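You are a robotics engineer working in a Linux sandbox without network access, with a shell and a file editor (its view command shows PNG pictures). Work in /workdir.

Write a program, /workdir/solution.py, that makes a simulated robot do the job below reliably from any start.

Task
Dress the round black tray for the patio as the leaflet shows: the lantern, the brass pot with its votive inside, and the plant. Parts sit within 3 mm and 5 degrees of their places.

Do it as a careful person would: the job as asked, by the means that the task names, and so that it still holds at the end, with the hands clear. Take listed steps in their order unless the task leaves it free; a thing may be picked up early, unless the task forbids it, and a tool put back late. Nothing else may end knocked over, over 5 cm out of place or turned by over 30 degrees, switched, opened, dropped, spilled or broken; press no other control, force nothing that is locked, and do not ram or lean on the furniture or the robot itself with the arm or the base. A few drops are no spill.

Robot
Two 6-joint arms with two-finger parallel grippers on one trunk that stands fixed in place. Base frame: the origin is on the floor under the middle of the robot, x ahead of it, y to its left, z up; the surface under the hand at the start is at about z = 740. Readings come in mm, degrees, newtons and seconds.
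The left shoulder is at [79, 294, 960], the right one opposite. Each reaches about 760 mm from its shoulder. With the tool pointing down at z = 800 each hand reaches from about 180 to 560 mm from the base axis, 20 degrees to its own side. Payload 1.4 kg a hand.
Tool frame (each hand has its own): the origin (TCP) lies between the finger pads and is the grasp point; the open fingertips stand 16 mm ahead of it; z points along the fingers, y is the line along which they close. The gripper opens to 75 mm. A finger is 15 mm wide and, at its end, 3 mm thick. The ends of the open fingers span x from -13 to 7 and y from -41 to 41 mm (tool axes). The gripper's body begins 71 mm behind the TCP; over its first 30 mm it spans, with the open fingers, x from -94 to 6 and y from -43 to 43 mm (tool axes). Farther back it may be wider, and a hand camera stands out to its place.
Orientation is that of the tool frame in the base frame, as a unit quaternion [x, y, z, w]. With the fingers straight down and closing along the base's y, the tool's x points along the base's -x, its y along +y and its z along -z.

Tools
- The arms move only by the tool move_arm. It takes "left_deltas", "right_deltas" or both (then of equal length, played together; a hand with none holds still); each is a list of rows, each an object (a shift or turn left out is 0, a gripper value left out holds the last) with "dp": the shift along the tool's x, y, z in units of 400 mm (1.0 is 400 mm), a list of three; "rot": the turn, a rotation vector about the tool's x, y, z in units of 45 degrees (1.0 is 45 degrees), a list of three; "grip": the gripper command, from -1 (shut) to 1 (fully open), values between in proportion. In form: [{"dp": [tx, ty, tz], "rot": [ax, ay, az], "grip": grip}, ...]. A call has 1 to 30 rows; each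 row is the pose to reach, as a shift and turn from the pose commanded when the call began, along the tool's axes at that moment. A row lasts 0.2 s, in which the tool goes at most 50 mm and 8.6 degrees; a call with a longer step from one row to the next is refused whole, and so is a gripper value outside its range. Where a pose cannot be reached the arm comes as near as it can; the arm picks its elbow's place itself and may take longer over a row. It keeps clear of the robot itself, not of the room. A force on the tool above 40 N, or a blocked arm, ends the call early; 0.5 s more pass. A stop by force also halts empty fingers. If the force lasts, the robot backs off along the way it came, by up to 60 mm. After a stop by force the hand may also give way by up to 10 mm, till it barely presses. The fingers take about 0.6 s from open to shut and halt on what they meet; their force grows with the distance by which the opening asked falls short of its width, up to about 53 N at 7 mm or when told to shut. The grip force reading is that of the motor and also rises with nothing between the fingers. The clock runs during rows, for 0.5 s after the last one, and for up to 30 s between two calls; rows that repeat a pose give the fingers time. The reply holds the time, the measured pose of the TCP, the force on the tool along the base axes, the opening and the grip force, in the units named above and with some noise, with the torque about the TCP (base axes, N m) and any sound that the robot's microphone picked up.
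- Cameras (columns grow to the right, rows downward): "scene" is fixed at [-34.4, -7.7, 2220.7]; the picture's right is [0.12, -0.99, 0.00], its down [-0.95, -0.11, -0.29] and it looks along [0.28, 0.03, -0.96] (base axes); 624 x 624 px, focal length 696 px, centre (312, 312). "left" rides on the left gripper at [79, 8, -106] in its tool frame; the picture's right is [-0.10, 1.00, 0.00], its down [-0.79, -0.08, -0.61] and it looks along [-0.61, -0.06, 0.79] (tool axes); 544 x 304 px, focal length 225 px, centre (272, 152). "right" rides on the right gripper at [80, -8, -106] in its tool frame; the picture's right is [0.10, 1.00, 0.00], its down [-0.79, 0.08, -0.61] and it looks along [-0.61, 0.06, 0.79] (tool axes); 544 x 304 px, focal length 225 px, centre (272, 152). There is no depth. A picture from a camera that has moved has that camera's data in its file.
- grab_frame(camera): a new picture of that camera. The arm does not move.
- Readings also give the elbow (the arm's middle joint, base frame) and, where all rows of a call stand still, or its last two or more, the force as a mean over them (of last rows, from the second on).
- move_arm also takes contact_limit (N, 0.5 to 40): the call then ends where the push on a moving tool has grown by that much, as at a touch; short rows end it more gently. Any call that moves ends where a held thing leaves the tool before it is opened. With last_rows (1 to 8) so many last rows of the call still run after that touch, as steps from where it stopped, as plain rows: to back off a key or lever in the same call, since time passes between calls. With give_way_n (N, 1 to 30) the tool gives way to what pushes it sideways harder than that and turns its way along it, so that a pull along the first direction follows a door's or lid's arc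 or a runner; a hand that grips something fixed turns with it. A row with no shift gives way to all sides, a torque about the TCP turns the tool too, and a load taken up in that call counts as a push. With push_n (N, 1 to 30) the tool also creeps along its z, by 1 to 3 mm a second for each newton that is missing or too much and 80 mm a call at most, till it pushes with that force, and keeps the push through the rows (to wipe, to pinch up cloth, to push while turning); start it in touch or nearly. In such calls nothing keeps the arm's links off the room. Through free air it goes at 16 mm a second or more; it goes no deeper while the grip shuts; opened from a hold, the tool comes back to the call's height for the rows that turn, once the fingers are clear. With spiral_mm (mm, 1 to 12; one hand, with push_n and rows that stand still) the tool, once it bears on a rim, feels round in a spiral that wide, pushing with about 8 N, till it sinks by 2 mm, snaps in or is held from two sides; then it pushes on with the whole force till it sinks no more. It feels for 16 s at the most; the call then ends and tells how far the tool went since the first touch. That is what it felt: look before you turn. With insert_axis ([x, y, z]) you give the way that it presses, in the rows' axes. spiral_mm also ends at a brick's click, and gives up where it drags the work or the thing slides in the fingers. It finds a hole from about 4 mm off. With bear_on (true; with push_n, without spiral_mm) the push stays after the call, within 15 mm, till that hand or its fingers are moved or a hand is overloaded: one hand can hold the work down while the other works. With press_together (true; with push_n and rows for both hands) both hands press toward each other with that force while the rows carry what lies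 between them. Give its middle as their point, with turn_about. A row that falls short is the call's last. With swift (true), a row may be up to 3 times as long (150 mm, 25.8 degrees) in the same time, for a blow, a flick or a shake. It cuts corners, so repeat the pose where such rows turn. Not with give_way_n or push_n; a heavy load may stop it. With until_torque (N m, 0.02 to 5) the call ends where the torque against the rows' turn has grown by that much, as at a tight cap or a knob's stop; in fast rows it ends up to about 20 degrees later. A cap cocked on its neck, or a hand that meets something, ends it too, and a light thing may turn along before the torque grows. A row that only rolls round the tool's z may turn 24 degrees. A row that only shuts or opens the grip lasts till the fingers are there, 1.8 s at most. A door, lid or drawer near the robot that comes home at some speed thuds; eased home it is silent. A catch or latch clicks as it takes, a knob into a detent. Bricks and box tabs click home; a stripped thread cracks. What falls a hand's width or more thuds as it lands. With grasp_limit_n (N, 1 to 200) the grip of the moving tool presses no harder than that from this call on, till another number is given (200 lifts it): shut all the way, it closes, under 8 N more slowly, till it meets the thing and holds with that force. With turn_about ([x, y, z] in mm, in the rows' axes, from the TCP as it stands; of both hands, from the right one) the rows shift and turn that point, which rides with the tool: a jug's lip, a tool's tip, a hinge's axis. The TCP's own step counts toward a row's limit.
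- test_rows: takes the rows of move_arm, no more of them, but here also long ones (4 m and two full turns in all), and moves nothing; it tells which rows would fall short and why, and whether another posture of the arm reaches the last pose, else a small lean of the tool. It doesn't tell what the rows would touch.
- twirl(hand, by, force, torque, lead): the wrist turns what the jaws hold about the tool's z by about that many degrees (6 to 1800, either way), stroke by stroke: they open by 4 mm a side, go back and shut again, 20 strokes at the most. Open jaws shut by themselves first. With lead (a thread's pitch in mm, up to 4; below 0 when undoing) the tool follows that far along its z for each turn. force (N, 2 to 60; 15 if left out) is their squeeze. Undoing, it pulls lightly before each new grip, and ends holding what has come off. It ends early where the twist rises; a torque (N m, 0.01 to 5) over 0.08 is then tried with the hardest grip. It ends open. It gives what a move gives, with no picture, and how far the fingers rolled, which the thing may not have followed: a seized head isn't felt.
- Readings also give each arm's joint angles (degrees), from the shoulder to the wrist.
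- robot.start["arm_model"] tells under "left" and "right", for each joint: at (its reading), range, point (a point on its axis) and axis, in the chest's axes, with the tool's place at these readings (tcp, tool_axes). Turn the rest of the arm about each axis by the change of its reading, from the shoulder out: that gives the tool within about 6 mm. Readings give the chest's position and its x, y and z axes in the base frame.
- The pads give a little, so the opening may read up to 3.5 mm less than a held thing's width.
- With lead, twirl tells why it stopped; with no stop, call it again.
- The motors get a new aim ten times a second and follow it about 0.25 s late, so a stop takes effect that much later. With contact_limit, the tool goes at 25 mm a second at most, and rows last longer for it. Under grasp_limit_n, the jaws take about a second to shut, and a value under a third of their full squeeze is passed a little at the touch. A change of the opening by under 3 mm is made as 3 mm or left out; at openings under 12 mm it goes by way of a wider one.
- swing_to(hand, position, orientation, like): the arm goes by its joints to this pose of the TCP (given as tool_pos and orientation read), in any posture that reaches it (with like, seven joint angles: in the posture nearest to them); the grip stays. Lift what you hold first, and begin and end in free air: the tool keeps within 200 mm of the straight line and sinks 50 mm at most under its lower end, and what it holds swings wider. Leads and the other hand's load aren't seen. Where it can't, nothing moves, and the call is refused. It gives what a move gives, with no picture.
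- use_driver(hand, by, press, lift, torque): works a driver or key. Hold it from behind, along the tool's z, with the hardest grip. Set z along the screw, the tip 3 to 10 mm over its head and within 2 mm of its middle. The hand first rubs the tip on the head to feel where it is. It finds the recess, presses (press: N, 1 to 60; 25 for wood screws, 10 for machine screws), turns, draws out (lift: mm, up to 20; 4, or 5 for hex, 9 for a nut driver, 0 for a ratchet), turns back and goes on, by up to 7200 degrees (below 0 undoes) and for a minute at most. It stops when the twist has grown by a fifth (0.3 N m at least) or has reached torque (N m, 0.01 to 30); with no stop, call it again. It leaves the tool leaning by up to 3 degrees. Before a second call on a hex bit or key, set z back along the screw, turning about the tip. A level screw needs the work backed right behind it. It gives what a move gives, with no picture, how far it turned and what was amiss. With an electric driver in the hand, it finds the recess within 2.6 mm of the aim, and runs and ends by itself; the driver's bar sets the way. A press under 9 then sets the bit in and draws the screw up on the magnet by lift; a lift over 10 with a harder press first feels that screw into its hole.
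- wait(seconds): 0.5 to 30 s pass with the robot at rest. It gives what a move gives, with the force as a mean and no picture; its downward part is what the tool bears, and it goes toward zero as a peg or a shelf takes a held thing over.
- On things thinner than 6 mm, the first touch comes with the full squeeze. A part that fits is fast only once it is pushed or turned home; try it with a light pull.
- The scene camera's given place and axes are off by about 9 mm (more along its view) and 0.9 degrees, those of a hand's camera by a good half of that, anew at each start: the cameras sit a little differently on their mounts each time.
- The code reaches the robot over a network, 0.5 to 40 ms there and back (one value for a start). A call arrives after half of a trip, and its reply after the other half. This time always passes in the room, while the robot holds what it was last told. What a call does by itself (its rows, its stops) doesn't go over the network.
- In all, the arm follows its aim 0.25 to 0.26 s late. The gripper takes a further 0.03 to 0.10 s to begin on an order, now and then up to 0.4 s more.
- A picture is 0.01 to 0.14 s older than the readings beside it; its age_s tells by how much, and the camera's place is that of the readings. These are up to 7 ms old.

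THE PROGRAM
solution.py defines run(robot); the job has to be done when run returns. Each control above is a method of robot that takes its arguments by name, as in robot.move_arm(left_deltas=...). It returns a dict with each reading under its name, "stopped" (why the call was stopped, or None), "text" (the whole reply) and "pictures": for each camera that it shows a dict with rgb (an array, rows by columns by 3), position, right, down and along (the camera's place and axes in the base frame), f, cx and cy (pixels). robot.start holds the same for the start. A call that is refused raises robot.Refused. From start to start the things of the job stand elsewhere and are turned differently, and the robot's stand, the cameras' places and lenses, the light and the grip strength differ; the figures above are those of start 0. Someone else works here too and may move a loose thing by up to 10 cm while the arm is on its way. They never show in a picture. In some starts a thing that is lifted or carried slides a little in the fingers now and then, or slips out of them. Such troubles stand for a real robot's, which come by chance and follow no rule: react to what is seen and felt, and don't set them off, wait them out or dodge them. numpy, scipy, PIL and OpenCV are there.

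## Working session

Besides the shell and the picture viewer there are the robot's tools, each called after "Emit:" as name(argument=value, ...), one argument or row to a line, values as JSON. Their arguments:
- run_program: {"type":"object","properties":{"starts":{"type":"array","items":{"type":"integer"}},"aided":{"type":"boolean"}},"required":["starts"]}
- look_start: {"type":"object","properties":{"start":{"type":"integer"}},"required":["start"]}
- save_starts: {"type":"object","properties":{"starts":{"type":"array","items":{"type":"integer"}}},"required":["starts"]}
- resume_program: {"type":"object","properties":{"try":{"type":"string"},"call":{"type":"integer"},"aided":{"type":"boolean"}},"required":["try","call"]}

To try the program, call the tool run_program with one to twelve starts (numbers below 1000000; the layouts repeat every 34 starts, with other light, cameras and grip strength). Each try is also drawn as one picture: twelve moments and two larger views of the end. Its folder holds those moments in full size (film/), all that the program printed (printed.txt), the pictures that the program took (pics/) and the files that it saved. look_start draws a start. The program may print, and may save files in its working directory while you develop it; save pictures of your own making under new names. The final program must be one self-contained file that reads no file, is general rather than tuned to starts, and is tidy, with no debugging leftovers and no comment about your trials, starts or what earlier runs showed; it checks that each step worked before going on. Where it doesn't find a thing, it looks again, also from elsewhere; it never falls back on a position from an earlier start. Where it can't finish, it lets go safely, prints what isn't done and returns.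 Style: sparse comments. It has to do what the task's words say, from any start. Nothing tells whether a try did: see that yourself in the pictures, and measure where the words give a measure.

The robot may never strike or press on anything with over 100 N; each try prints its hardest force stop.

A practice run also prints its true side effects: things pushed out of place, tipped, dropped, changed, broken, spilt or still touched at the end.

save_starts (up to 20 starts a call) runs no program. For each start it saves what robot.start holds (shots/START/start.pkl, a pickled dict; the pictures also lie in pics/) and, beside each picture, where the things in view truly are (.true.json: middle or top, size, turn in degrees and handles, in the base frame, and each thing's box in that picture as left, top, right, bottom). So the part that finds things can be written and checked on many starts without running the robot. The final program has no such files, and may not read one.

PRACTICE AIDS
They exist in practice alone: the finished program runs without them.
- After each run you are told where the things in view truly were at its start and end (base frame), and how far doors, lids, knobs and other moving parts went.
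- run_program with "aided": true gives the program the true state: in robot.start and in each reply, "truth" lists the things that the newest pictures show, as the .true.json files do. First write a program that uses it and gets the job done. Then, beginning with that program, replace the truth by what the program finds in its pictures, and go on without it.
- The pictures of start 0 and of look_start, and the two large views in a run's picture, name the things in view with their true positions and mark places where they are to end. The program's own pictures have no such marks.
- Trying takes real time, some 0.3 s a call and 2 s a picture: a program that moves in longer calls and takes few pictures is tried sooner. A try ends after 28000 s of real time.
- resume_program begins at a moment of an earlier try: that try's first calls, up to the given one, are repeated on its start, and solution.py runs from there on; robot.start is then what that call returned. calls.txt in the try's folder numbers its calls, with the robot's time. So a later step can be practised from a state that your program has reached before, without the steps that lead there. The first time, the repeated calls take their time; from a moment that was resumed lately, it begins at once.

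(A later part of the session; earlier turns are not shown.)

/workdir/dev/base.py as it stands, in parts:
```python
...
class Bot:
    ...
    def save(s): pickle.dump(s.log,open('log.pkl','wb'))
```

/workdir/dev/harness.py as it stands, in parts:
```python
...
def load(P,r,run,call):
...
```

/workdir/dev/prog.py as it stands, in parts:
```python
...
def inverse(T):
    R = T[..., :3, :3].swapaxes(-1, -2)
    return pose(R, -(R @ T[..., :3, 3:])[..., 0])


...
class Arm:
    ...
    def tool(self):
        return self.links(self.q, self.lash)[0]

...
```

```bash
cd /workdir; sed -n 1268,1376p runs/059_start503/log.txt | grep -v "      | \|leafy" | cut -c1-200; grep -n "LOW\b.*=\|HIGH.*=\|STRETCHED.*=" src/a_geom.py
```

```text
[596] look 255 left plar:176/95 sprg:36/100 tray:28/89 land:116/84 slee:53/49 blok:100/97
[596] over sprig [-11.34 -12.69  70.52] 1.9
[596] turned 2.07
    [597] play r 11 q [ 15.74 -19.12 140.7   19.62  24.42 -24.79] err [-0.14 -0.06 -0.03  0.07  0.16  0.13] way [ 1  1  1 -1 -1  1]
[598] look 256 left plar:170/92 sprg:34/79 tray:29/79 land:117/79 slee:53/55 blok:100/95
[598] over sprig [-5.74 -5.39 50.33] 0.43
[598] turned 1.67
    [599] play r 5 q [ 16.41 -17.55 141.53  16.39  24.1  -24.2 ] err [-0.18 -0.26  0.25 -0.14  0.12 -0.03] way [ 1  1  1 -1 -1  1]
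[600] look 257 left plar:171/93 sprg:34/65 tray:29/83 land:117/80 slee:53/57 blok:100/97
[600] over sprig [-0.23 -0.72 44.09] 0.09
[600] turned 1.59
    [601] play r 5 q [ 16.5  -17.12 142.15  15.38  24.2  -24.3 ] err [-0.08 -0.17  0.08  0.07  0.17 -0.15] way [ 1  1  1 -1  0  0]
[602] look 258 left plar:169/93 sprg:32/66 tray:29/83 land:117/80 slee:53/55 blok:100/97
[602] over sprig [-0.29 -0.25 40.24] 0.02
[602] turned 1.55
    [603] play r 8 q [ 16.76 -15.84 144.15   9.29  24.28 -23.8 ] err [ 0.18 -0.48 -0.57 -1.76  0.23  0.35] way [ 1  1  1 -1 -1  1]
[604] look 259 left plar:172/87 sprg:32/31 tray:29/90 land:117/79 slee:54/57 blok:98/97
[604] over sprig [11.98  5.66 34.41] 2.64
    [605] play r 6 q [ 16.61 -16.67 142.32  12.5   24.5  -23.8 ] err [-0.11  0.54  0.25 -0.27  0.19  0.03] way [ 0 -1 -1  1  0  0]
[605] turned 1.55
    [606] play r 5 q [ 16.3  -17.3  141.18  16.69  24.4  -24.5 ] err [ 0.07  0.2  -0.16  0.1   0.14 -0.1 ] way [-1 -1 -1  1 -1 -1]
[607] look 260 left plar:171/85 sprg:34/59 tray:29/86 land:117/78 slee:54/54 blok:100/95
[607] over sprig [-2.68 -2.   44.3 ] 2.55
[607] turned 1.06
    [608] play r 5 q [ 15.52 -18.1  144.29  11.99  26.01 -23.9 ] err [ 0.25  0.35 -0.07 -0.18  0.02  0.04] way [-1 -1  1 -1  1  1]
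[609] look 261 left plar:165/87 sprg:32/59 tray:30/80 land:117/80 slee:53/60 blok:100/96
[609] over sprig [-0.51  0.11 39.53] 0.98
[609] turned 1.87
    [610] play r 7 q [ 15.16 -17.4  147.1    5.5   27.08 -23.01] err [ 0.33 -0.56 -0.6  -1.19  0.27  0.72] way [-1  1  1 -1  1  1]
[611] look 262 left plar:171/85 sprg:30/50 tray:30/80 land:117/79 slee:53/57 blok:88/95
[611] over sprig [ 4.18  1.55 34.62] 2.22
    [612] play r 12 q [ 15.07 -19.9  142.53  12.92  27.09 -23.1 ] err [-0.05  0.33  0.   -0.04 -0.02 -0.05] way [ 0 -1 -1  1  0  0]
[612] turned 6.05
    [613] play r 5 q [ 13.27 -22.8  145.88  10.49  29.68 -23.11] err [-0.03 -0.1   0.22 -0.18  0.15  0.05] way [-1 -1  1 -1  1  0]
[614] look 263 left plar:170/88 sprg:34/85 tray:30/90 land:117/82 slee:52/62 blok:100/97
[614] over sprig [-2.57  0.3  57.06] 1.36
[615] look 264 right plar:66/70 sprg:46/30 leat:27/100 potd:66/36 sprg:14/86
    [615] go left 1 [ 250.27 -110.14  962.33] [-69.76  16.41  92.6   35.91  15.21 -30.04]
    [616] play l 5 q [-69.53  16.26  92.7   35.92  15.29 -29.8 ] err [ 0.24 -0.16  0.1   0.02  0.09  0.24] way [ 1 -1 -1  0 -1  1]
[617] look 265 left plar:171/88 sprg:34/85 tray:29/76 land:115/83 slee:52/50 blok:100/97
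[617] over sprig [-2.27  1.1  57.78] 1.53
    [617] go left 4 [279.41 -87.05 963.46] [-53.18   7.12 111.33  21.13  -9.12 -74.92]
    [618] play l 26 q [-53.38   6.99 111.42  21.12  -8.9  -74.8 ] err [-0.2  -0.12  0.09 -0.01  0.22  0.12] way [-1  1  1 -1  1 -1]
[619] look 266 left plar:170/85 sprg:34/82 tray:63/90 potd:89/89 leat:22/100 land:77/75 lane:40/100 slee:34/38 blok:69/100
[619] over sprig [-2.21  0.26 56.99] 1.2
    [619] go left 1 [313.19 -75.24 963.53] [-44.2   17.33  97.67  31.48 -25.99 -50.18]
    [620] play l 10 q [-44.11  17.29  97.79  31.5  -26.1  -50.1 ] err [ 0.1  -0.04  0.12  0.02 -0.11  0.08] way [ 1  1 -1  1 -1  1]
[621] look 267 left plar:154/93 sprg:26/92 tray:29/83 land:33/52 leat:39/100 potd:56/98 lane:49/100 slee:54/52 blok:48/100
[621] over sprig [-1.7  -0.65 55.59] 0.78
[621] turned 7.01
    [622] play r 6 q [ 13.49 -22.17 149.01   6.09  29.39 -22.7 ] err [ 0.29 -0.35  0.13  0.26 -0.3   0.2 ] way [ 1  1  1 -1 -1  1]
[623] look 268 left plar:157/91 sprg:20/75 tray:29/93 land:34/59 leat:39/100 potd:56/100 lane:49/96 slee:54/52 blok:27/100
[623] over sprig [-2.01 -0.24 44.06] 0.49
[623] turned 7.09
    [624] play r 5 q [ 13.71 -21.53 149.69   4.41  29.01 -23.  ] err [ 0.02 -0.05 -0.04 -0.   -0.16  0.11] way [ 1  1  1 -1 -1 -1]
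[625] look 269 left plar:156/92 sprg:17/82 tray:29/86 land:34/56 leat:39/100 potd:56/100 lane:49/100 slee:55/55 blok:23/100
[625] over sprig [ 0.79 -0.67 40.87] 0.39
[625] turned 7.13
    [626] play r 5 q [ 13.39 -21.2  149.65   4.44  29.7  -23.  ] err [ 0.1   0.1  -0.09  0.11 -0.18  0.06] way [-1  1  0  0  1  0]
[627] look 270 left plar:157/92 sprg:16/94 tray:29/83 land:33/55 leat:39/100 potd:56/100 lane:49/96 slee:55/56 blok:21/100
[627] over sprig [-0.2   0.94 39.51] 0.24
[627] turned 6.88
    [628] play r 7 q [ 13.58 -19.21 152.48  -0.61  29.29 -23.3 ] err [ 0.09  0.05  0.35 -0.63  0.04 -0.12] way [ 1  1  1 -1 -1 -1]
[629] look 271 left plar:155/90 tray:29/83 land:37/49 leat:39/100 potd:56/100 lane:49/98 slee:56/54
[629] over sprig [ 0.31  0.25 24.15] 0.26
[629] turned 6.88
    [630] play r 6 q [ 13.7  -17.41 154.22  -4.18  29.   -23.  ] err [-0.02 -0.19  0.17 -0.23 -0.1   0.1 ] way [ 1  1  1 -1 -1  1]
[631] look 272 left plar:149/90 tray:29/86 land:38/53 leat:39/100 potd:55/100 lane:49/100 slee:57/61
[631] over sprig [ 0.53 -0.65 13.29] 0.25
    [632] play r 7 q [ 11.47 -15.81 159.44 -13.58  32.19 -22.7 ] err [-0.04  0.17 -0.07 -0.1   0.12 -0.04] way [-1  1  1 -1  1  1]
[632] release 50
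    [634] play r 16 q [  1.95 -31.73 157.77  12.1   37.68 -32.7 ] err [-0.11  0.    0.36 -0.18  0.21 -0.1 ] way [-1 -1 -1  1  1 -1]
[636] moved planter 0.26 0.78 [-2.97 -3.46 10.52  0.5  -4.41  0.22]
[636] look 273 right plar:157/78 tray:40/90 leat:40/88 potd:88/47 pott:44/50 slee:18/33
    [637] play r 12 q [  6.71 -25.33 155.27   5.79  34.41 -28.3 ] err [-0.54  0.49 -0.1  -0.    0.62 -0.17] way [ 1  1 -1 -1 -1  1]
[638] look 274 right plar:187/78 tray:24/83 leat:42/81 potd:93/41 pott:47/49 slee:14/71
[638] nudge -3.5 [-4.61 -2.83 -1.13]
    [639] play r 5 q [  8.37 -25.62 155.29   4.91  33.39 -26.8 ] err [-0.3   0.34 -0.06 -0.3   0.41  0.13] way [ 1 -1  0 -1 -1  1]
[640] look 275 right plar:189/78 tray:17/88 leat:42/90 potd:95/45 pott:47/57 slee:14/50
[640] nudge -1.1 [0.33 0.46 1.14]
    [642] play r 8 q [  3.49 -32.12 154.18  15.    36.9  -30.8 ] err [-0.12 -0.21  0.11  0.32  0.14 -0.  ] way [-1 -1 -1  1  1 -1]
[643] look 276 left plar:133/68 tray:30/93 land:42/40 leat:38/95 potd:53/100 lane:49/98 slee:60/48 blok:15/93
    [643] go left 1 [ 142.61  518.42 1034.88] [72. -5. 95. 80.  0.  0.]
    [645] play l 32 q [72.12 -4.23 94.   80.33  0.01 -0.1 ] err [ 0.12  0.77 -1.    0.33  0.01 -0.1 ] way [ 1  1 -1  1  1 -1]
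[645] TROUBLE Trouble('the stem cannot be seen from two sides')
[645] choose sprig None inf pitch None
118:LOW = np.array([-130, -84, 7, -85.5, -85.5, -115]) * RAD
119:HIGH = np.array([130, 114, 171, 85.5, 85.5, 115]) * RAD
120:STRETCHED = 29 * RAD
```

```bash
cd /workdir; sed -n 1389,1406p runs/059_start653/log.txt | cut -c1-220; python - <<'E'
from PIL import Image
import glob
ims=[Image.open(f'runs/059_start653/v{n}.jpg') for n in (670,672)]+[Image.open(f'runs/059_start503/v{n}.jpg') for n in (629,636) if glob.glob(f'runs/059_start503/v{n}.jpg')]
w,h=ims[0].size
S=Image.new('RGB',(2*w,2*h))
for i,m in enumerate(ims):S.paste(m,((i%2)*w,(i//2)*h))
S.thumbnail((1800,1200));S.save('tmp/sheet.png')
E
```

```text
[664] nudge -0.2 [0.24 1.13 1.59]
    [666] play r 8 q [ 44.04  15.22 134.53 -43.78   5.71  -1.3 ] err [ 0.12  0.04 -0.02 -0.15  0.21  0.  ] way [-1 -1  1  1  1 -1]
[667] look 290 left plar:147/96 tray:44/95 land:182/80 potd:80/100 leat:32/100 lane:41/100 slee:57/35
[667]      | planter true [414  59 794] t0 y-90 err [-1.1  0.7 -0.8] t0.1 | sprig true [436  84 858] t2 y139 err [ 1.4  0.1 -0.3] t0.3
    [667] go left 1 [ 144.95  511.04 1031.93] [72. -5. 95. 80.  0.  0.]
    [668] play l 21 q [72.03 -5.03 95.3  79.83 -0.28  0.01] err [ 0.03 -0.03  0.3  -0.17 -0.28  0.01] way [ 1  1 -1  1  1  1]
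[668] leafy [0.82 0.59 0.   0.21]
    [668] go right 1 [399.11  77.38 915.23] [ 56.01  29.52  87.76  24.84 -30.92  36.4 ]
    [669] play r 19 q [ 55.99  29.25  88.32  24.2  -31.    36.4 ] err [-0.03 -0.26  0.56 -0.64 -0.07 -0.  ] way [ 1  1 -1  1 -1  1]
[670] look 291 right plar:210/91 tray:20/80 leat:37/95 slee:45/73 sprg:14/100
[670]      | planter true [414  59 794] t0 y-90 err [-1.1  0.7 -0.8] t0.1
    [670] go right 3 [437.3   45.17 914.85] [ 35.13  33.26  81.5   31.9   35.41 -44.95]
    [671] play r 27 q [ 35.57  33.28  81.98  31.39  35.09 -43.8 ] err [ 0.44  0.02  0.47 -0.51 -0.32  1.15] way [ 1  1  1 -1 -1  1]
[672] look 292 right plar:237/90 tray:54/89 leat:43/98 potd:66/67 lane:20/100 slee:30/67 pott:14/57 sprg:16/94
[672]      | planter true [414  59 794] t0 y-90 err [-1.   0.7 -0.8] t0.1
[672] lean [-1.59  0.11] contrast 24.66 pair [1 9]
[672] leafy [0.85 0.53 0.   0.19]
[672] placed sprig
```

```bash
cd /workdir; sed -n 1225,1376p runs/059_start503/log.txt | grep "      | \|lifted\|choose" | cut -c1-200; python - <<'E'
import pickle,sys,numpy as np
sys.path.insert(0,'dev');import prog as P
from prog import *
np.set_printoptions(precision=1,suppress=True,linewidth=200)
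log=pickle.load(open('runs/059_start503/log.pkl','rb'));snaps=pickle.load(open('runs/059_start503/snaps.pkl','rb'))
for c in range(596,640):
    n,k,r=log[c]
    s=''
    if c in snaps:
        job=pickle.loads(snaps[c])[0]
        if job.right.held: s=str(inverse(job.right.held.T)[:3,3])+str(np.degrees(np.arccos(-job.right.tool()[2,2])).round(1))
    print(c,n,r.get('right_contact_force'),r.get('right_width'),s,[(x['centre'],x['tilt'],x['yaw']) for x in r.get('truth') or [] if x['name']=='round planter' or 'boxwood' in x['name'] and x['centre'][0]<345 and x['centre'][1]<-150] if n=='grab_frame' else '')
E
python - <<'E'
from PIL import Image
import glob
ims=[Image.open(f'/workdir/runs/059_start653/v{n}.jpg') for n in (670,672)]+[Image.open(f'/workdir/runs/059_start503/v{n}.jpg') for n in (602,604,631,636)]
w,h=ims[0].size
S=Image.new('RGB',(2*w,3*h))
for i,m in enumerate(ims):S.paste(m,((i%2)*w,(i//2)*h))
S.thumbnail((1800,1600));S.save('/workdir/tmp/sheet.png')
E
```

```text
[573] choose sprig right 3.15 pitch 48.0
[575]      | sprig true [ 425 -411  815] t4 y-72 err [19.4 -7.1 -0.8] t0.0
[577]      | sprig true [ 425 -411  815] t4 y-72 err [19.4 -7.1 -0.8] t0.0
[579]      | sprig true [ 425 -411  815] t4 y-72 err [20.5 -2.2 -1. ] t3.1
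[581]      | sprig true [ 425 -411  815] t4 y-72 err [19.9 -2.7 -0.9] t2.3
[585]      | sprig true [ 425 -411  815] t3 y-71 err [19.5 -4.2 -0.9] t0.6
[587]      | sprig true [ 423 -411  859] t3 y-71 err [21.  -3.8 -0.4] t1.4
[587] lifted sprig 33.6 [ 0.87  1.14  1.32 -0.46 -1.22 -0.22]
[589]      | planter true [ 346 -150  794] t0 y-90 err [ 6.6 -0.  -0.6] t0.1 | sprig true [ 307 -192  925] t2 y-2 err [15.5 11.1 -1.8] t3.3
[592]      | planter true [ 346 -150  794] t0 y-90 err [ 6.6 -0.  -0.6] t0.1 | sprig true [ 308 -190  926] t2 y-2 err [7.4 0.7 2.3] t1.6
[594]      | planter true [ 346 -150  794] t0 y-90 err [ 6.6 -0.  -0.6] t0.1 | sprig true [ 308 -190  927] t2 y-2 err [7.3 0.6 1.2] t1.8
[596]      | planter true [ 346 -150  794] t0 y-90 err [ 6.6 -0.  -0.6] t0.1 | sprig true [ 309 -190  927] t2 y-2 err [6.7 0.8 1.5] t1.9
[598]      | planter true [ 346 -150  794] t0 y-90 err [ 6.5  0.  -0.6] t0.1 | sprig true [ 316 -181  907] t1 y-2 err [6.9 1.3 1.4] t0.4
[600]      | planter true [ 346 -150  794] t0 y-90 err [ 6.5  0.  -0.6] t0.1 | sprig true [ 321 -176  901] t1 y-2 err [6.8 0.7 1.1] t0.1
[602]      | planter true [ 346 -150  794] t0 y-90 err [ 6.5  0.  -0.6] t0.1 | sprig true [ 321 -176  897] t1 y-2 err [6.8 1.2 1.3] t0.0
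[604]      | planter true [ 346 -150  794] t0 y-90 err [ 6.6  0.  -0.6] t0.1 | sprig true [ 330 -171  892] t2 y-2 err [7.2 0.9 0.4] t2.6
[607]      | planter true [ 346 -150  794] t0 y-90 err [ 6.5  0.  -0.6] t0.1 | sprig true [ 320 -175  901] t2 y-2 err [7.5 0.8 1.3] t2.6
[609]      | planter true [ 346 -150  794] t0 y-90 err [ 6.5  0.  -0.6] t0.1 | sprig true [ 322 -174  897] t1 y-2 err [6.2 0.6 0.5] t1.0
[611]      | planter true [ 346 -150  794] t0 y-90 err [ 6.5  0.1 -0.6] t0.1 | sprig true [ 327 -171  892] t2 y-3 err [6.5 0.5 0.6] t2.2
[614]      | planter true [ 346 -150  794] t0 y-90 err [ 6.4  0.  -0.6] t0.1 | sprig true [ 321 -175  915] t0 y-3 err [6.1 0.8 0.1] t1.4
[615]      | planter true [ 346 -150  794] t0 y-90 err [ 6.4 -0.1 -0.6] t0.1 | sprig true [ 321 -175  915] t0 y-3 err [6.5 0.9 0.6] t1.7
[617]      | planter true [ 346 -150  794] t0 y-90 err [ 6.5 -0.  -0.6] t0.1 | sprig true [ 321 -175  915] t0 y-3 err [6.6 1.2 0.8] t1.5
[619]      | planter true [ 346 -150  794] t0 y-90 err [ 6.5  0.  -0.6] t0.1 | sprig true [ 320 -175  915] t0 y-3 err [ 7.3  0.6 -0. ] t1.2
[621]      | planter true [ 346 -150  794] t0 y-90 err [ 6.6  0.  -0.6] t0.1 | sprig true [ 320 -175  914] t0 y-3 err [ 7.4  0.1 -0.4] t0.8
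[623]      | planter true [ 346 -150  794] t0 y-90 err [ 6.7  0.  -0.6] t0.1 | sprig true [ 320 -176  902] t0 y-3 err [6.8 1.1 0.1] t0.5
[625]      | planter true [ 346 -150  794] t0 y-90 err [ 6.7  0.1 -0.6] t0.1 | sprig true [ 322 -175  899] t1 y-3 err [ 6.8  0.3 -0.1] t0.4
[627]      | planter true [ 346 -150  794] t0 y-90 err [ 6.8  0.1 -0.6] t0.1 | sprig true [ 321 -174  898] t0 y-2 err [ 7.3  0.2 -0.5] t0.2
[629]      | planter true [ 346 -150  794] t0 y-90 err [ 6.9  0.1 -0.6] t0.1 | sprig true [ 321 -175  882] t1 y-3 err [7.5 0.7 0.2] t0.3
[631]      | planter true [ 346 -150  794] t0 y-90 err [ 7.   0.2 -0.6] t0.1 | sprig true [ 322 -176  872] t1 y-3 err [ 6.8  1.  -0.7] t0.2
[636]      | planter true [ 359 -144  794] t0 y-98 err [ 6.4  0.8 -0.7] t0.1
[638]      | planter true [ 359 -144  794] t0 y-98 err [ 6.4  1.  -0.8] t0.1
[640]      | planter true [ 359 -144  794] t0 y-98 err [ 6.3  0.9 -0.8] t0.1
[643]      | planter true [ 359 -144  794] t0 y-98 err [ 6.5  1.  -0.8] t0.1 | sprig true [ 334 -163  858] t4 y-24 err [ -5.4 -11.3  -0. ] t0.0
[645] choose sprig None inf pitch None
596 grab_frame None None [ 9.7 -3.3 87.7]46.6 [([346.0, -150.0, 794.0], 0, -90.0), ([309.0, -190.0, 927.0], 2, -2.0)]
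597 move_arm [0.4, -3.4, 3.4] 33.6  
598 grab_frame None None [ 9.8 -3.4 88.2]44.8 [([346.0, -150.0, 794.0], 0, -90.0), ([316.0, -181.0, 907.0], 1, -2.0)]
599 move_arm [1.1, -2.6, 4.1] 33.6  
600 grab_frame None None [ 9.8 -3.4 88.2]45.3 [([346.0, -150.0, 794.0], 0, -90.0), ([321.0, -176.0, 901.0], 1, -2.0)]
601 move_arm [-0.2, -1.6, 3.6] 33.6  
602 grab_frame None None [ 9.8 -3.4 88.2]45.3 [([346.0, -150.0, 794.0], 0, -90.0), ([321.0, -176.0, 897.0], 1, -2.0)]
603 move_arm [-0.4, -2.3, 6.7] 33.6  
604 grab_frame None None [ 9.7 -3.3 88.2]47.7 [([346.0, -150.0, 794.0], 0, -90.0), ([330.0, -171.0, 892.0], 2, -2.0)]
605 move_arm [-0.6, 1.7, -5.8] 33.6  
606 move_arm [-0.6, 2.5, -4.9] 33.6  
607 grab_frame None None [ 9.8 -3.3 88.2]45.2 [([346.0, -150.0, 794.0], 0, -90.0), ([320.0, -175.0, 901.0], 2, -2.0)]
608 move_arm [5.5, 2.9, 1.0] 33.6  
609 grab_frame None None [ 9.8 -3.3 88.3]47.7 [([346.0, -150.0, 794.0], 0, -90.0), ([322.0, -174.0, 897.0], 1, -2.0)]
610 move_arm [-0.9, 0.2, 6.5] 33.6  
611 grab_frame None None [ 9.7 -3.3 88.1]50.7 [([346.0, -150.0, 794.0], 0, -90.0), ([327.0, -171.0, 892.0], 2, -3.0)]
612 move_arm [0.3, 2.3, -5.3] 33.6  
613 move_arm [4.5, 3.5, 1.8] 33.6  
614 grab_frame None None [ 9.8 -3.3 88.3]52.9 [([346.0, -150.0, 794.0], 0, -90.0), ([321.0, -175.0, 915.0], 0, -3.0)]
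615 grab_frame None None [ 9.7 -3.3 88.9]53.0 [([346.0, -150.0, 794.0], 0, -90.0), ([321.0, -175.0, 915.0], 0, -3.0)]
616 move_arm [4.9, 2.8, 2.0] 33.6  
617 grab_frame None None [ 9.9 -3.3 89.1]53.2 [([346.0, -150.0, 794.0], 0, -90.0), ([321.0, -175.0, 915.0], 0, -3.0)]
618 move_arm [4.9, 2.1, 1.9] 33.6  
619 grab_frame None None [ 9.7 -3.3 89. ]53.1 [([346.0, -150.0, 794.0], 0, -90.0), ([320.0, -175.0, 915.0], 0, -3.0)]
620 move_arm [4.8, 1.8, 1.9] 33.6  
621 grab_frame None None [10.  -3.4 89.2]53.1 [([346.0, -150.0, 794.0], 0, -90.0), ([320.0, -175.0, 914.0], 0, -3.0)]
622 move_arm [-0.4, -3.2, 3.4] 33.6  
623 grab_frame None None [10.  -3.3 90.3]53.7 [([346.0, -150.0, 794.0], 0, -90.0), ([320.0, -176.0, 902.0], 0, -3.0)]
624 move_arm [0.0, -3.2, 4.4] 33.6  
625 grab_frame None None [10.  -3.3 90.3]53.8 [([346.0, -150.0, 794.0], 0, -90.0), ([322.0, -175.0, 899.0], 1, -3.0)]
626 move_arm [-2.5, 1.4, 0.7] 33.6  
627 grab_frame None None [10.  -3.2 89.9]53.7 [([346.0, -150.0, 794.0], 0, -90.0), ([321.0, -174.0, 898.0], 0, -2.0)]
628 move_arm [0.1, -0.7, 4.8] 33.6  
629 grab_frame None None [10.  -3.1 90.1]53.9 [([346.0, -150.0, 794.0], 0, -90.0), ([321.0, -175.0, 882.0], 1, -3.0)]
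630 move_arm [1.3, -2.1, 5.0] 33.6  
631 grab_frame None None [10.  -3.1 90.1]53.8 [([346.0, -150.0, 794.0], 0, -90.0), ([322.0, -176.0, 872.0], 1, -3.0)]
632 move_arm [0.0, 1.1, 5.0] 33.6  
633 move_arm [0.4, -0.4, 0.7] 49.6  
634 move_arm [-0.4, 3.5, -5.6] 49.6  
635 move_arm [1.0, 2.1, -0.5] 31.6  
636 grab_frame None None  [([359.0, -144.0, 794.0], 0, -98.0), ([334.0, -163.0, 858.0], 4, -24.0)]
637 move_arm [-5.3, -3.3, -1.3] 31.6  
638 grab_frame None None  [([359.0, -144.0, 794.0], 0, -98.0), ([334.0, -163.0, 858.0], 4, -24.0)]
639 move_arm [3.1, -2.2, -1.2] 31.6  
```

View /workdir/tmp/sheet.png

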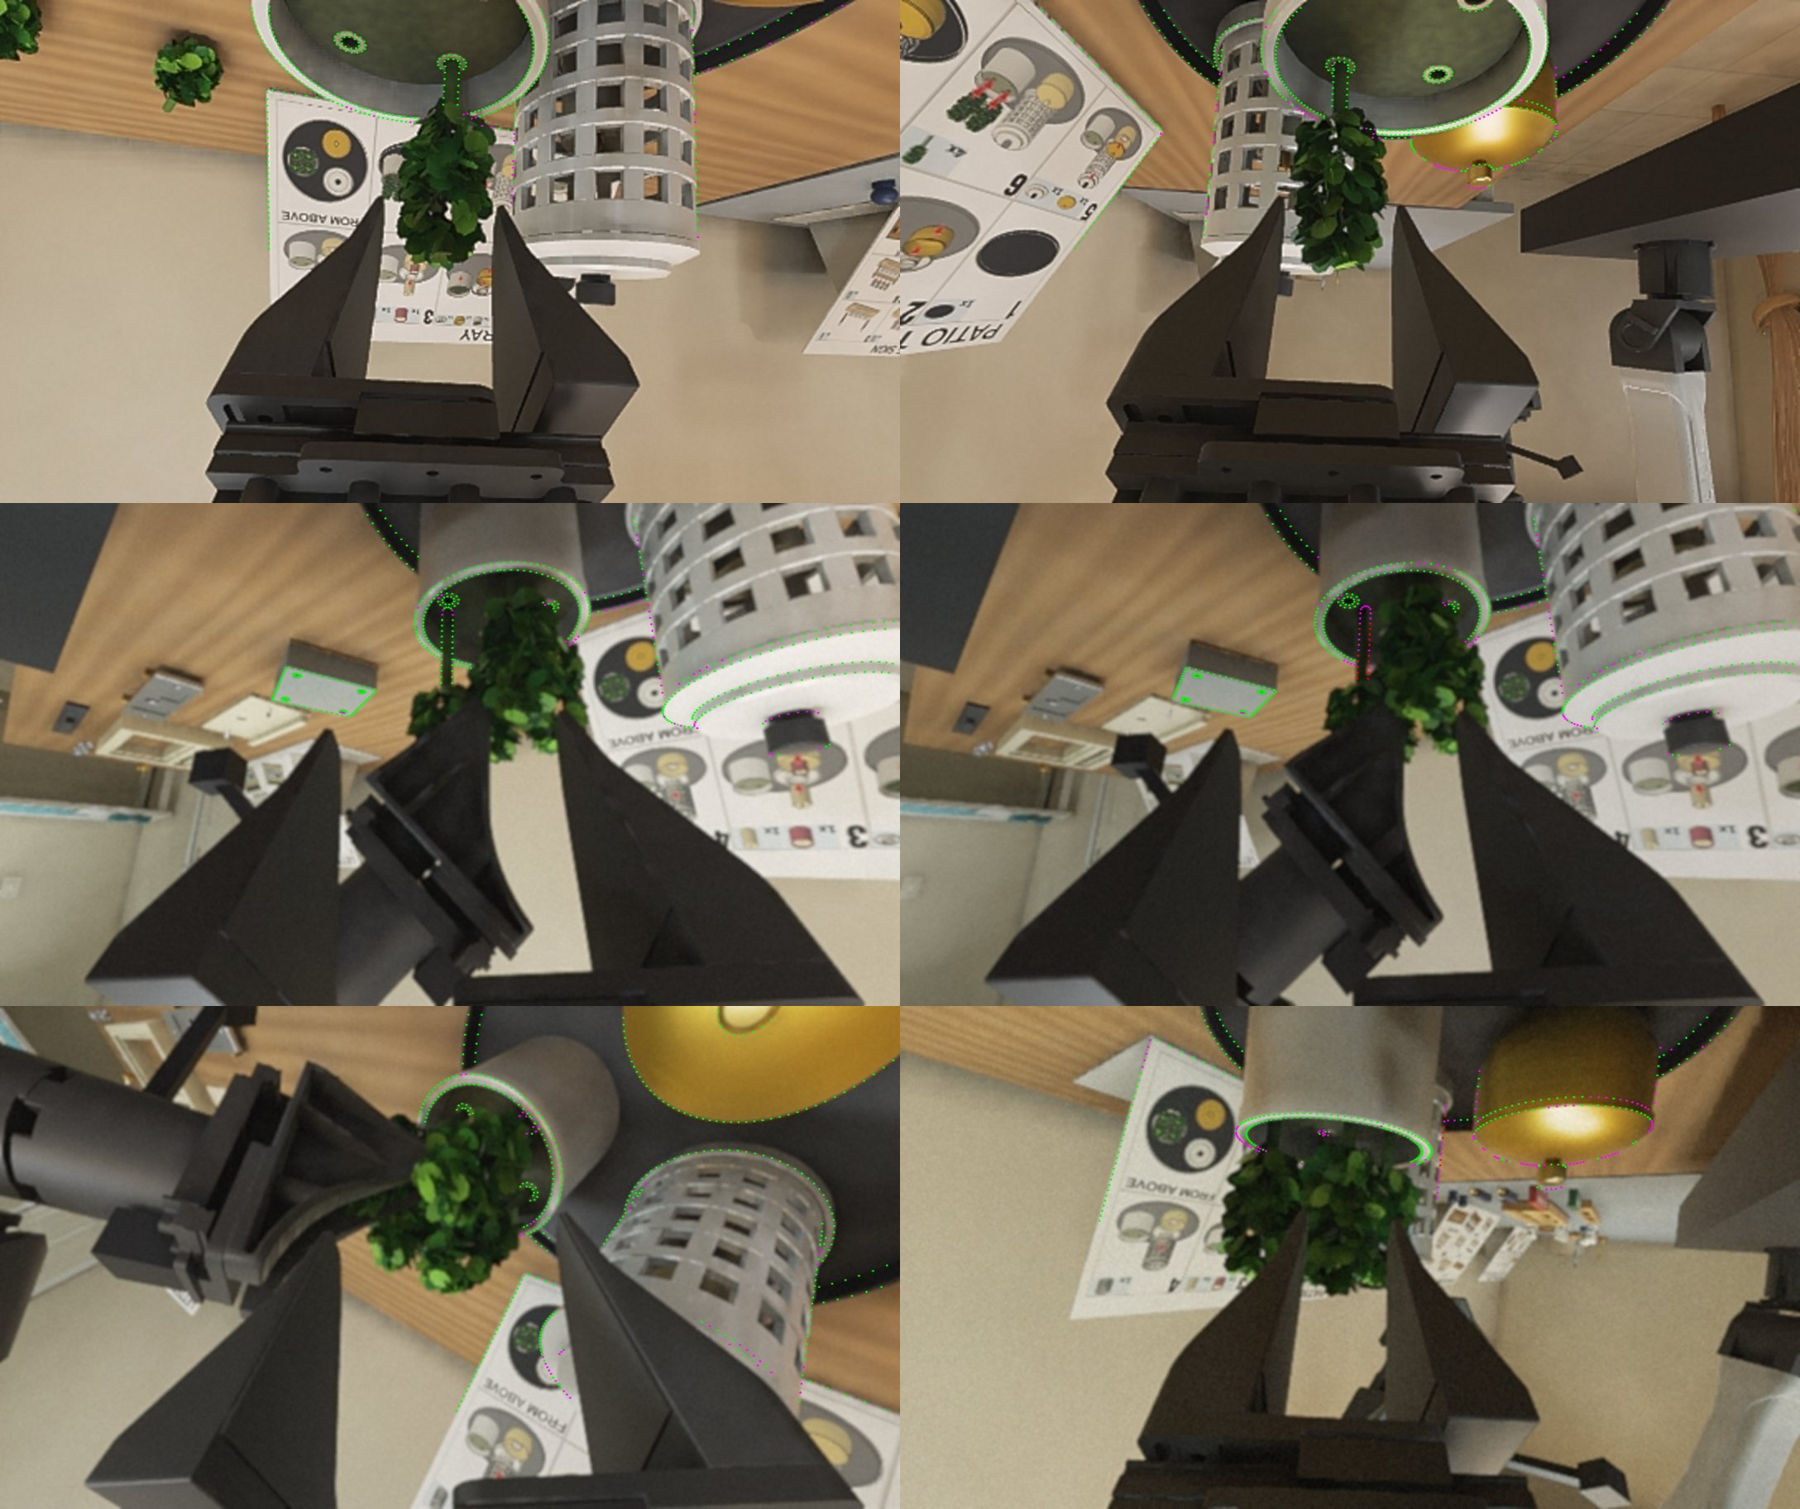

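```bash
cd /workdir; python - <<'E'
import pickle,sys,numpy as np
np.set_printoptions(precision=1,suppress=True,linewidth=200)
log=pickle.load(open('runs/059_start503/log.pkl','rb'))
for c in list(range(628,637)):
    n,k,r=log[c]
    print(c,n,r.get('time_s'),r.get('right_tool_pos'),r.get('right_joint angles'),r.get('right_contact_force'),r.get('right_width'),r.get('stopped'),[(x['name'][-5:],x['centre'],x['tilt'],x['yaw']) for x in r.get('truth') or [] if x['name']=='round planter' or 'boxwood' in x['name']])
    if n=='move_arm' and c in(632,633): print([ (np.round(np.array(x['dp'])*400,1),np.round(np.array(x['rot'])*45,1),round(x['grip'],2)) for x in k['right_deltas']],{a:b for a,b in k.items() if a!='right_deltas'}); print(r['text'][:900])
print()
log=pickle.load(open('runs/059_start653/log.pkl','rb'))
for c in list(range(654,720)):
    n,k,r=log[c]
    x=[(x['centre'],x['tilt']) for x in r.get('truth') or [] if 'boxwood' in x['name'] and abs(x['centre'][0]-437)<8 and abs(x['centre'][1]-83)<8]
    if x: print(c,n[:4],x,end=';')
E
```

```text
628 move_arm 1127.9 [328.9, -167.0, 901.1] [13.6, -19.2, 0.0, 152.5, -0.6, 60.7, -23.3] [0.1, -0.7, 4.8] 33.6 None [('anter', [346.0, -150.0, 794.0], 0, -90.0), ('sprig', [320.0, -123.0, 858.0], 4, -180.0), ('sprig', [321.0, -175.0, 882.0], 1, -3.0), ('sprig', [373.0, -177.0, 858.0], 4, 162.0), ('sprig', [373.0, -128.0, 858.0], 4, 73.0)]
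629 grab_frame None None None None None None [('anter', [346.0, -150.0, 794.0], 0, -90.0), ('sprig', [320.0, -123.0, 858.0], 4, -180.0), ('sprig', [321.0, -175.0, 882.0], 1, -3.0), ('sprig', [373.0, -177.0, 858.0], 4, 162.0), ('sprig', [373.0, -128.0, 858.0], 4, 73.0)]
630 move_arm 1129.8 [328.7, -167.0, 890.3] [13.7, -17.4, 0.0, 154.2, -4.2, 61.0, -23.0] [1.3, -2.1, 5.0] 33.6 None [('anter', [346.0, -150.0, 794.0], 0, -90.0), ('sprig', [320.0, -123.0, 858.0], 4, -180.0), ('sprig', [322.0, -176.0, 872.0], 1, -3.0), ('sprig', [373.0, -177.0, 858.0], 4, 162.0), ('sprig', [373.0, -128.0, 858.0], 4, 73.0)]
631 grab_frame None None None None None None [('anter', [346.0, -150.0, 794.0], 0, -90.0), ('sprig', [320.0, -123.0, 858.0], 4, -180.0), ('sprig', [322.0, -176.0, 872.0], 1, -3.0), ('sprig', [373.0, -177.0, 858.0], 4, 162.0), ('sprig', [373.0, -128.0, 858.0], 4, 73.0)]
632 move_arm 1132.0 [326.3, -170.3, 877.3] [11.5, -15.8, 0.0, 159.4, -13.6, 57.8, -22.7] [0.0, 1.1, 5.0] 33.6 None [('anter', [346.0, -150.0, 794.0], 0, -90.0), ('sprig', [320.0, -123.0, 858.0], 4, -180.0), ('sprig', [320.0, -177.0, 858.0], 4, -3.0), ('sprig', [373.0, -177.0, 858.0], 4, 162.0), ('sprig', [373.0, -128.0, 858.0], 4, 73.0)]
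[(array([-1.2,  0.2, -1.3]), array([-0.7, -0.8,  0.5]), -1.0), (array([ 1.4,  0.2, -0.6]), array([-0.7, -1.5,  0.5]), -1.0), (array([3.9, 0.2, 0.1]), array([-0.8, -2.2,  0.6]), -1.0), (array([6.4, 0.2, 0.8]), array([-0.8, -2.8,  0.6]), -1.0), (array([8.9, 0.2, 1.5]), array([-0.9, -3.5,  0.7]), -1.0), (array([11.4,  0.2,  2.2]), array([-0.9, -4.2,  0.7]), -1.0), (array([11.4,  0.2,  2.2]), array([-0.9, -4.2,  0.7]), -1.0)] {}
time_s: 1132.0
left_tool_pos: [303.0, -78.7, 973.8]
left_orientation: [0.016, 0.935, -0.353, 0.033]
left_contact_force: [-6.2, 3.6, -1.8]
left_ft_torque: [-0.04, -0.11, 0.13]
left_width: 74.8
left_grasp_force: 0.2
left_joint angles: [44.0, 17.4, 0.0, 97.5, 31.6, 63.8, 50.0]
left_elbow: [130.9, 231.0, 1212.1]
right_tool_pos: [326.3, -170.3, 877.3]
right_orientation: [-0.368, 0.798, 0.211, 0.428]
right_contact_force: [0.0, 1.1, 5.0]
right_ft_torque: [-0.16, 0.11, -0.02]
right_width: 33.6
right_grasp_force: 9.7
right_joint angles: [11.5, -15.8, 0.0, 159.4, -13.6, 57.8, -22.7]
right_elbow: [8.9, -310.0, 1214.0]
right joints allow a turn about the tool's z of: [150.0, -90.0]
chest position: [-0.1, -0.0, 960.1]
chest axes: [[1.0, 0.0, 0.0], [0.0, 1.0, 0.0], [0.0, 0.0, 1.0]]
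633 move_arm 1133.7 [324.7, -168.8, 877.1] [11.6, -15.9, 0.0, 159.6, -13.7, 57.4, -22.7] [0.4, -0.4, 0.7] 49.6 None [('anter', [359.0, -144.0, 794.0], 0, -98.0), ('sprig', [340.0, -114.0, 858.0], 3, 167.0), ('sprig', [333.0, -163.0, 858.0], 3, -23.0), ('sprig', [381.0, -174.0, 858.0], 4, 167.0), ('sprig', [388.0, -122.0, 858.0], 2, 65.0)]
[(array([-2.5, -1.3, -0.3]), array([ 0.2,  0.1, -0.6]), 0.33), (array([-5.1, -2.5, -0.6]), array([ 0.5,  0.2, -1.2]), 0.33), (array([-5.1, -2.5, -0.6]), array([ 0.5,  0.2, -1.2]), 0.33), (array([-5.1, -2.5, -0.6]), array([ 0.5,  0.2, -1.2]), 0.33), (array([-5.1, -2.5, -0.6]), array([ 0.5,  0.2, -1.2]), 0.33), (array([-5.1, -2.5, -0.6]), array([ 0.5,  0.2, -1.2]), 0.33)] {'grasp_limit_n': 200}
time_s: 1133.7
left_tool_pos: [303.2, -78.7, 973.9]
left_orientation: [0.016, 0.935, -0.353, 0.033]
left_contact_force: [-6.9, 4.0, -1.4]
left_mean force: [-6.27, 3.78, -2.05]
left_ft_torque: [-0.05, -0.11, 0.07]
left_width: 74.8
left_grasp_force: 0.1
left_joint angles: [44.0, 17.4, 0.0, 97.5, 31.6, 63.8, 50.0]
left_elbow: [130.9, 231.0, 1212.1]
right_tool_pos: [324.7, -168.8, 877.1]
right_orientation: [-0.37, 0.797, 0.214, 0.427]
right_contact_force: [0.4, -0.4, 0.7]
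right_mean force: [0.63, 0.36, -0.32]
right_ft_torque: [0.01, 0.04, 0.02]
right_width: 49.6
right_grasp_force: 0.0
right_joint angles: [11.6, -15.9, 0.0, 159.6, -13.7, 57.4, -22.7]
right_elbow: [8.9, -310.0, 1214.0]
right joints allow a turn about the tool's z of: [150.0, -100.0]
chest position: [-0.1, -0.0, 960.1]
chest axes: [[1.0, 0.0, 0.0], [0.0, 1.0, 0.0], [0.0, 0.0, 1.0]]
634 move_arm 1137.5 [290.9, -209.3, 900.3] [2.0, -31.7, 0.0, 157.8, 12.1, 52.3, -32.7] [-0.4, 3.5, -5.6] 49.6 None [('anter', [359.0, -144.0, 794.0], 0, -98.0), ('sprig', [340.0, -114.0, 858.0], 3, 167.0), ('sprig', [334.0, -163.0, 858.0], 4, -24.0), ('sprig', [381.0, -174.0, 858.0], 4, 167.0), ('sprig', [388.0, -122.0, 858.0], 2, 65.0)]
635 move_arm 1139.2 [291.4, -209.8, 900.8] [1.8, -31.7, 0.0, 157.5, 12.4, 52.3, -32.8] [1.0, 2.1, -0.5] 31.6 None [('anter', [359.0, -144.0, 794.0], 0, -98.0), ('sprig', [340.0, -114.0, 858.0], 3, 167.0), ('sprig', [334.0, -163.0, 858.0], 4, -24.0), ('sprig', [381.0, -174.0, 858.0], 4, 167.0), ('sprig', [388.0, -122.0, 858.0], 2, 65.0)]
636 grab_frame None None None None None None [('anter', [359.0, -144.0, 794.0], 0, -98.0), ('sprig', [340.0, -114.0, 858.0], 3, 167.0), ('sprig', [334.0, -163.0, 858.0], 4, -24.0), ('sprig', [381.0, -174.0, 858.0], 4, 167.0), ('sprig', [388.0, -122.0, 858.0], 2, 65.0)]

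654 move [([436.0, 81.0, 859.0], 3)];655 move [([436.0, 81.0, 858.0], 4)];656 move [([436.0, 81.0, 858.0], 4)];657 move [([436.0, 81.0, 858.0], 4)];658 grab [([436.0, 81.0, 858.0], 4)];659 move [([437.0, 81.0, 858.0], 3)];660 grab [([437.0, 81.0, 858.0], 3)];661 move [([437.0, 83.0, 858.0], 2)];662 grab [([437.0, 83.0, 858.0], 2)];663 move [([438.0, 84.0, 858.0], 1)];664 grab [([438.0, 84.0, 858.0], 1)];665 move [([436.0, 84.0, 858.0], 2)];666 move [([436.0, 84.0, 858.0], 2)];667 grab [([436.0, 84.0, 858.0], 2)];668 move [([436.0, 84.0, 858.0], 2)];669 move [([436.0, 84.0, 858.0], 2)];670 grab [([436.0, 84.0, 858.0], 2)];671 move [([436.0, 84.0, 858.0], 2)];672 grab [([436.0, 84.0, 858.0], 2)];673 move [([436.0, 84.0, 858.0], 2)];674 grab [([436.0, 84.0, 858.0], 2)];675 move [([436.0, 84.0, 858.0], 2)];676 grab [([436.0, 84.0, 858.0], 2)];677 move [([436.0, 84.0, 858.0], 2)];678 grab [([436.0, 84.0, 858.0], 2)];679 move [([436.0, 84.0, 858.0], 2)];680 grab [([436.0, 84.0, 858.0], 2)];681 move [([436.0, 84.0, 858.0], 2)];682 grab [([436.0, 84.0, 858.0], 2)];683 move [([436.0, 84.0, 858.0], 2)];684 move [([436.0, 84.0, 858.0], 2)];685 move [([436.0, 84.0, 858.0], 2)];686 grab [([436.0, 84.0, 858.0], 2)];687 move [([436.0, 84.0, 858.0], 2)];688 grab [([436.0, 84.0, 858.0], 2)];689 move [([436.0, 84.0, 858.0], 2)];690 move [([436.0, 84.0, 858.0], 2)];691 grab [([436.0, 84.0, 858.0], 2)];692 move [([436.0, 84.0, 858.0], 2)];693 grab [([436.0, 84.0, 858.0], 2)];694 move [([436.0, 84.0, 858.0], 2)];695 grab [([436.0, 84.0, 858.0], 2)];696 move [([436.0, 84.0, 858.0], 2)];697 grab [([436.0, 84.0, 858.0], 2)];698 move [([436.0, 84.0, 858.0], 2)];699 grab [([436.0, 84.0, 858.0], 2)];700 move [([436.0, 84.0, 858.0], 2)];701 grab [([436.0, 84.0, 858.0], 2)];702 move [([436.0, 84.0,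 858.0], 2)];703 grab [([436.0, 84.0, 858.0], 2)];704 move [([436.0, 84.0, 858.0], 2)];705 grab [([436.0, 84.0, 858.0], 2)];706 move [([436.0, 84.0, 858.0], 2)];707 grab [([436.0, 84.0, 858.0], 2)];708 move [([436.0, 84.0, 858.0], 2)];709 grab [([436.0, 84.0, 858.0], 2)];710 move [([436.0, 84.0, 858.0], 2)];711 grab [([436.0, 84.0, 858.0], 2)];712 move [([436.0, 84.0, 858.0], 2)];713 move [([436.0, 84.0, 858.0], 2)];714 move [([436.0, 84.0, 858.0], 2)];715 move [([436.0, 84.0, 858.0], 2)];716 grab [([436.0, 84.0, 858.0], 2)];717 move [([436.0, 84.0, 858.0], 2)];718 grab [([436.0, 84.0, 858.0], 2)];719 move [([436.0, 84.0, 858.0], 2)];
```

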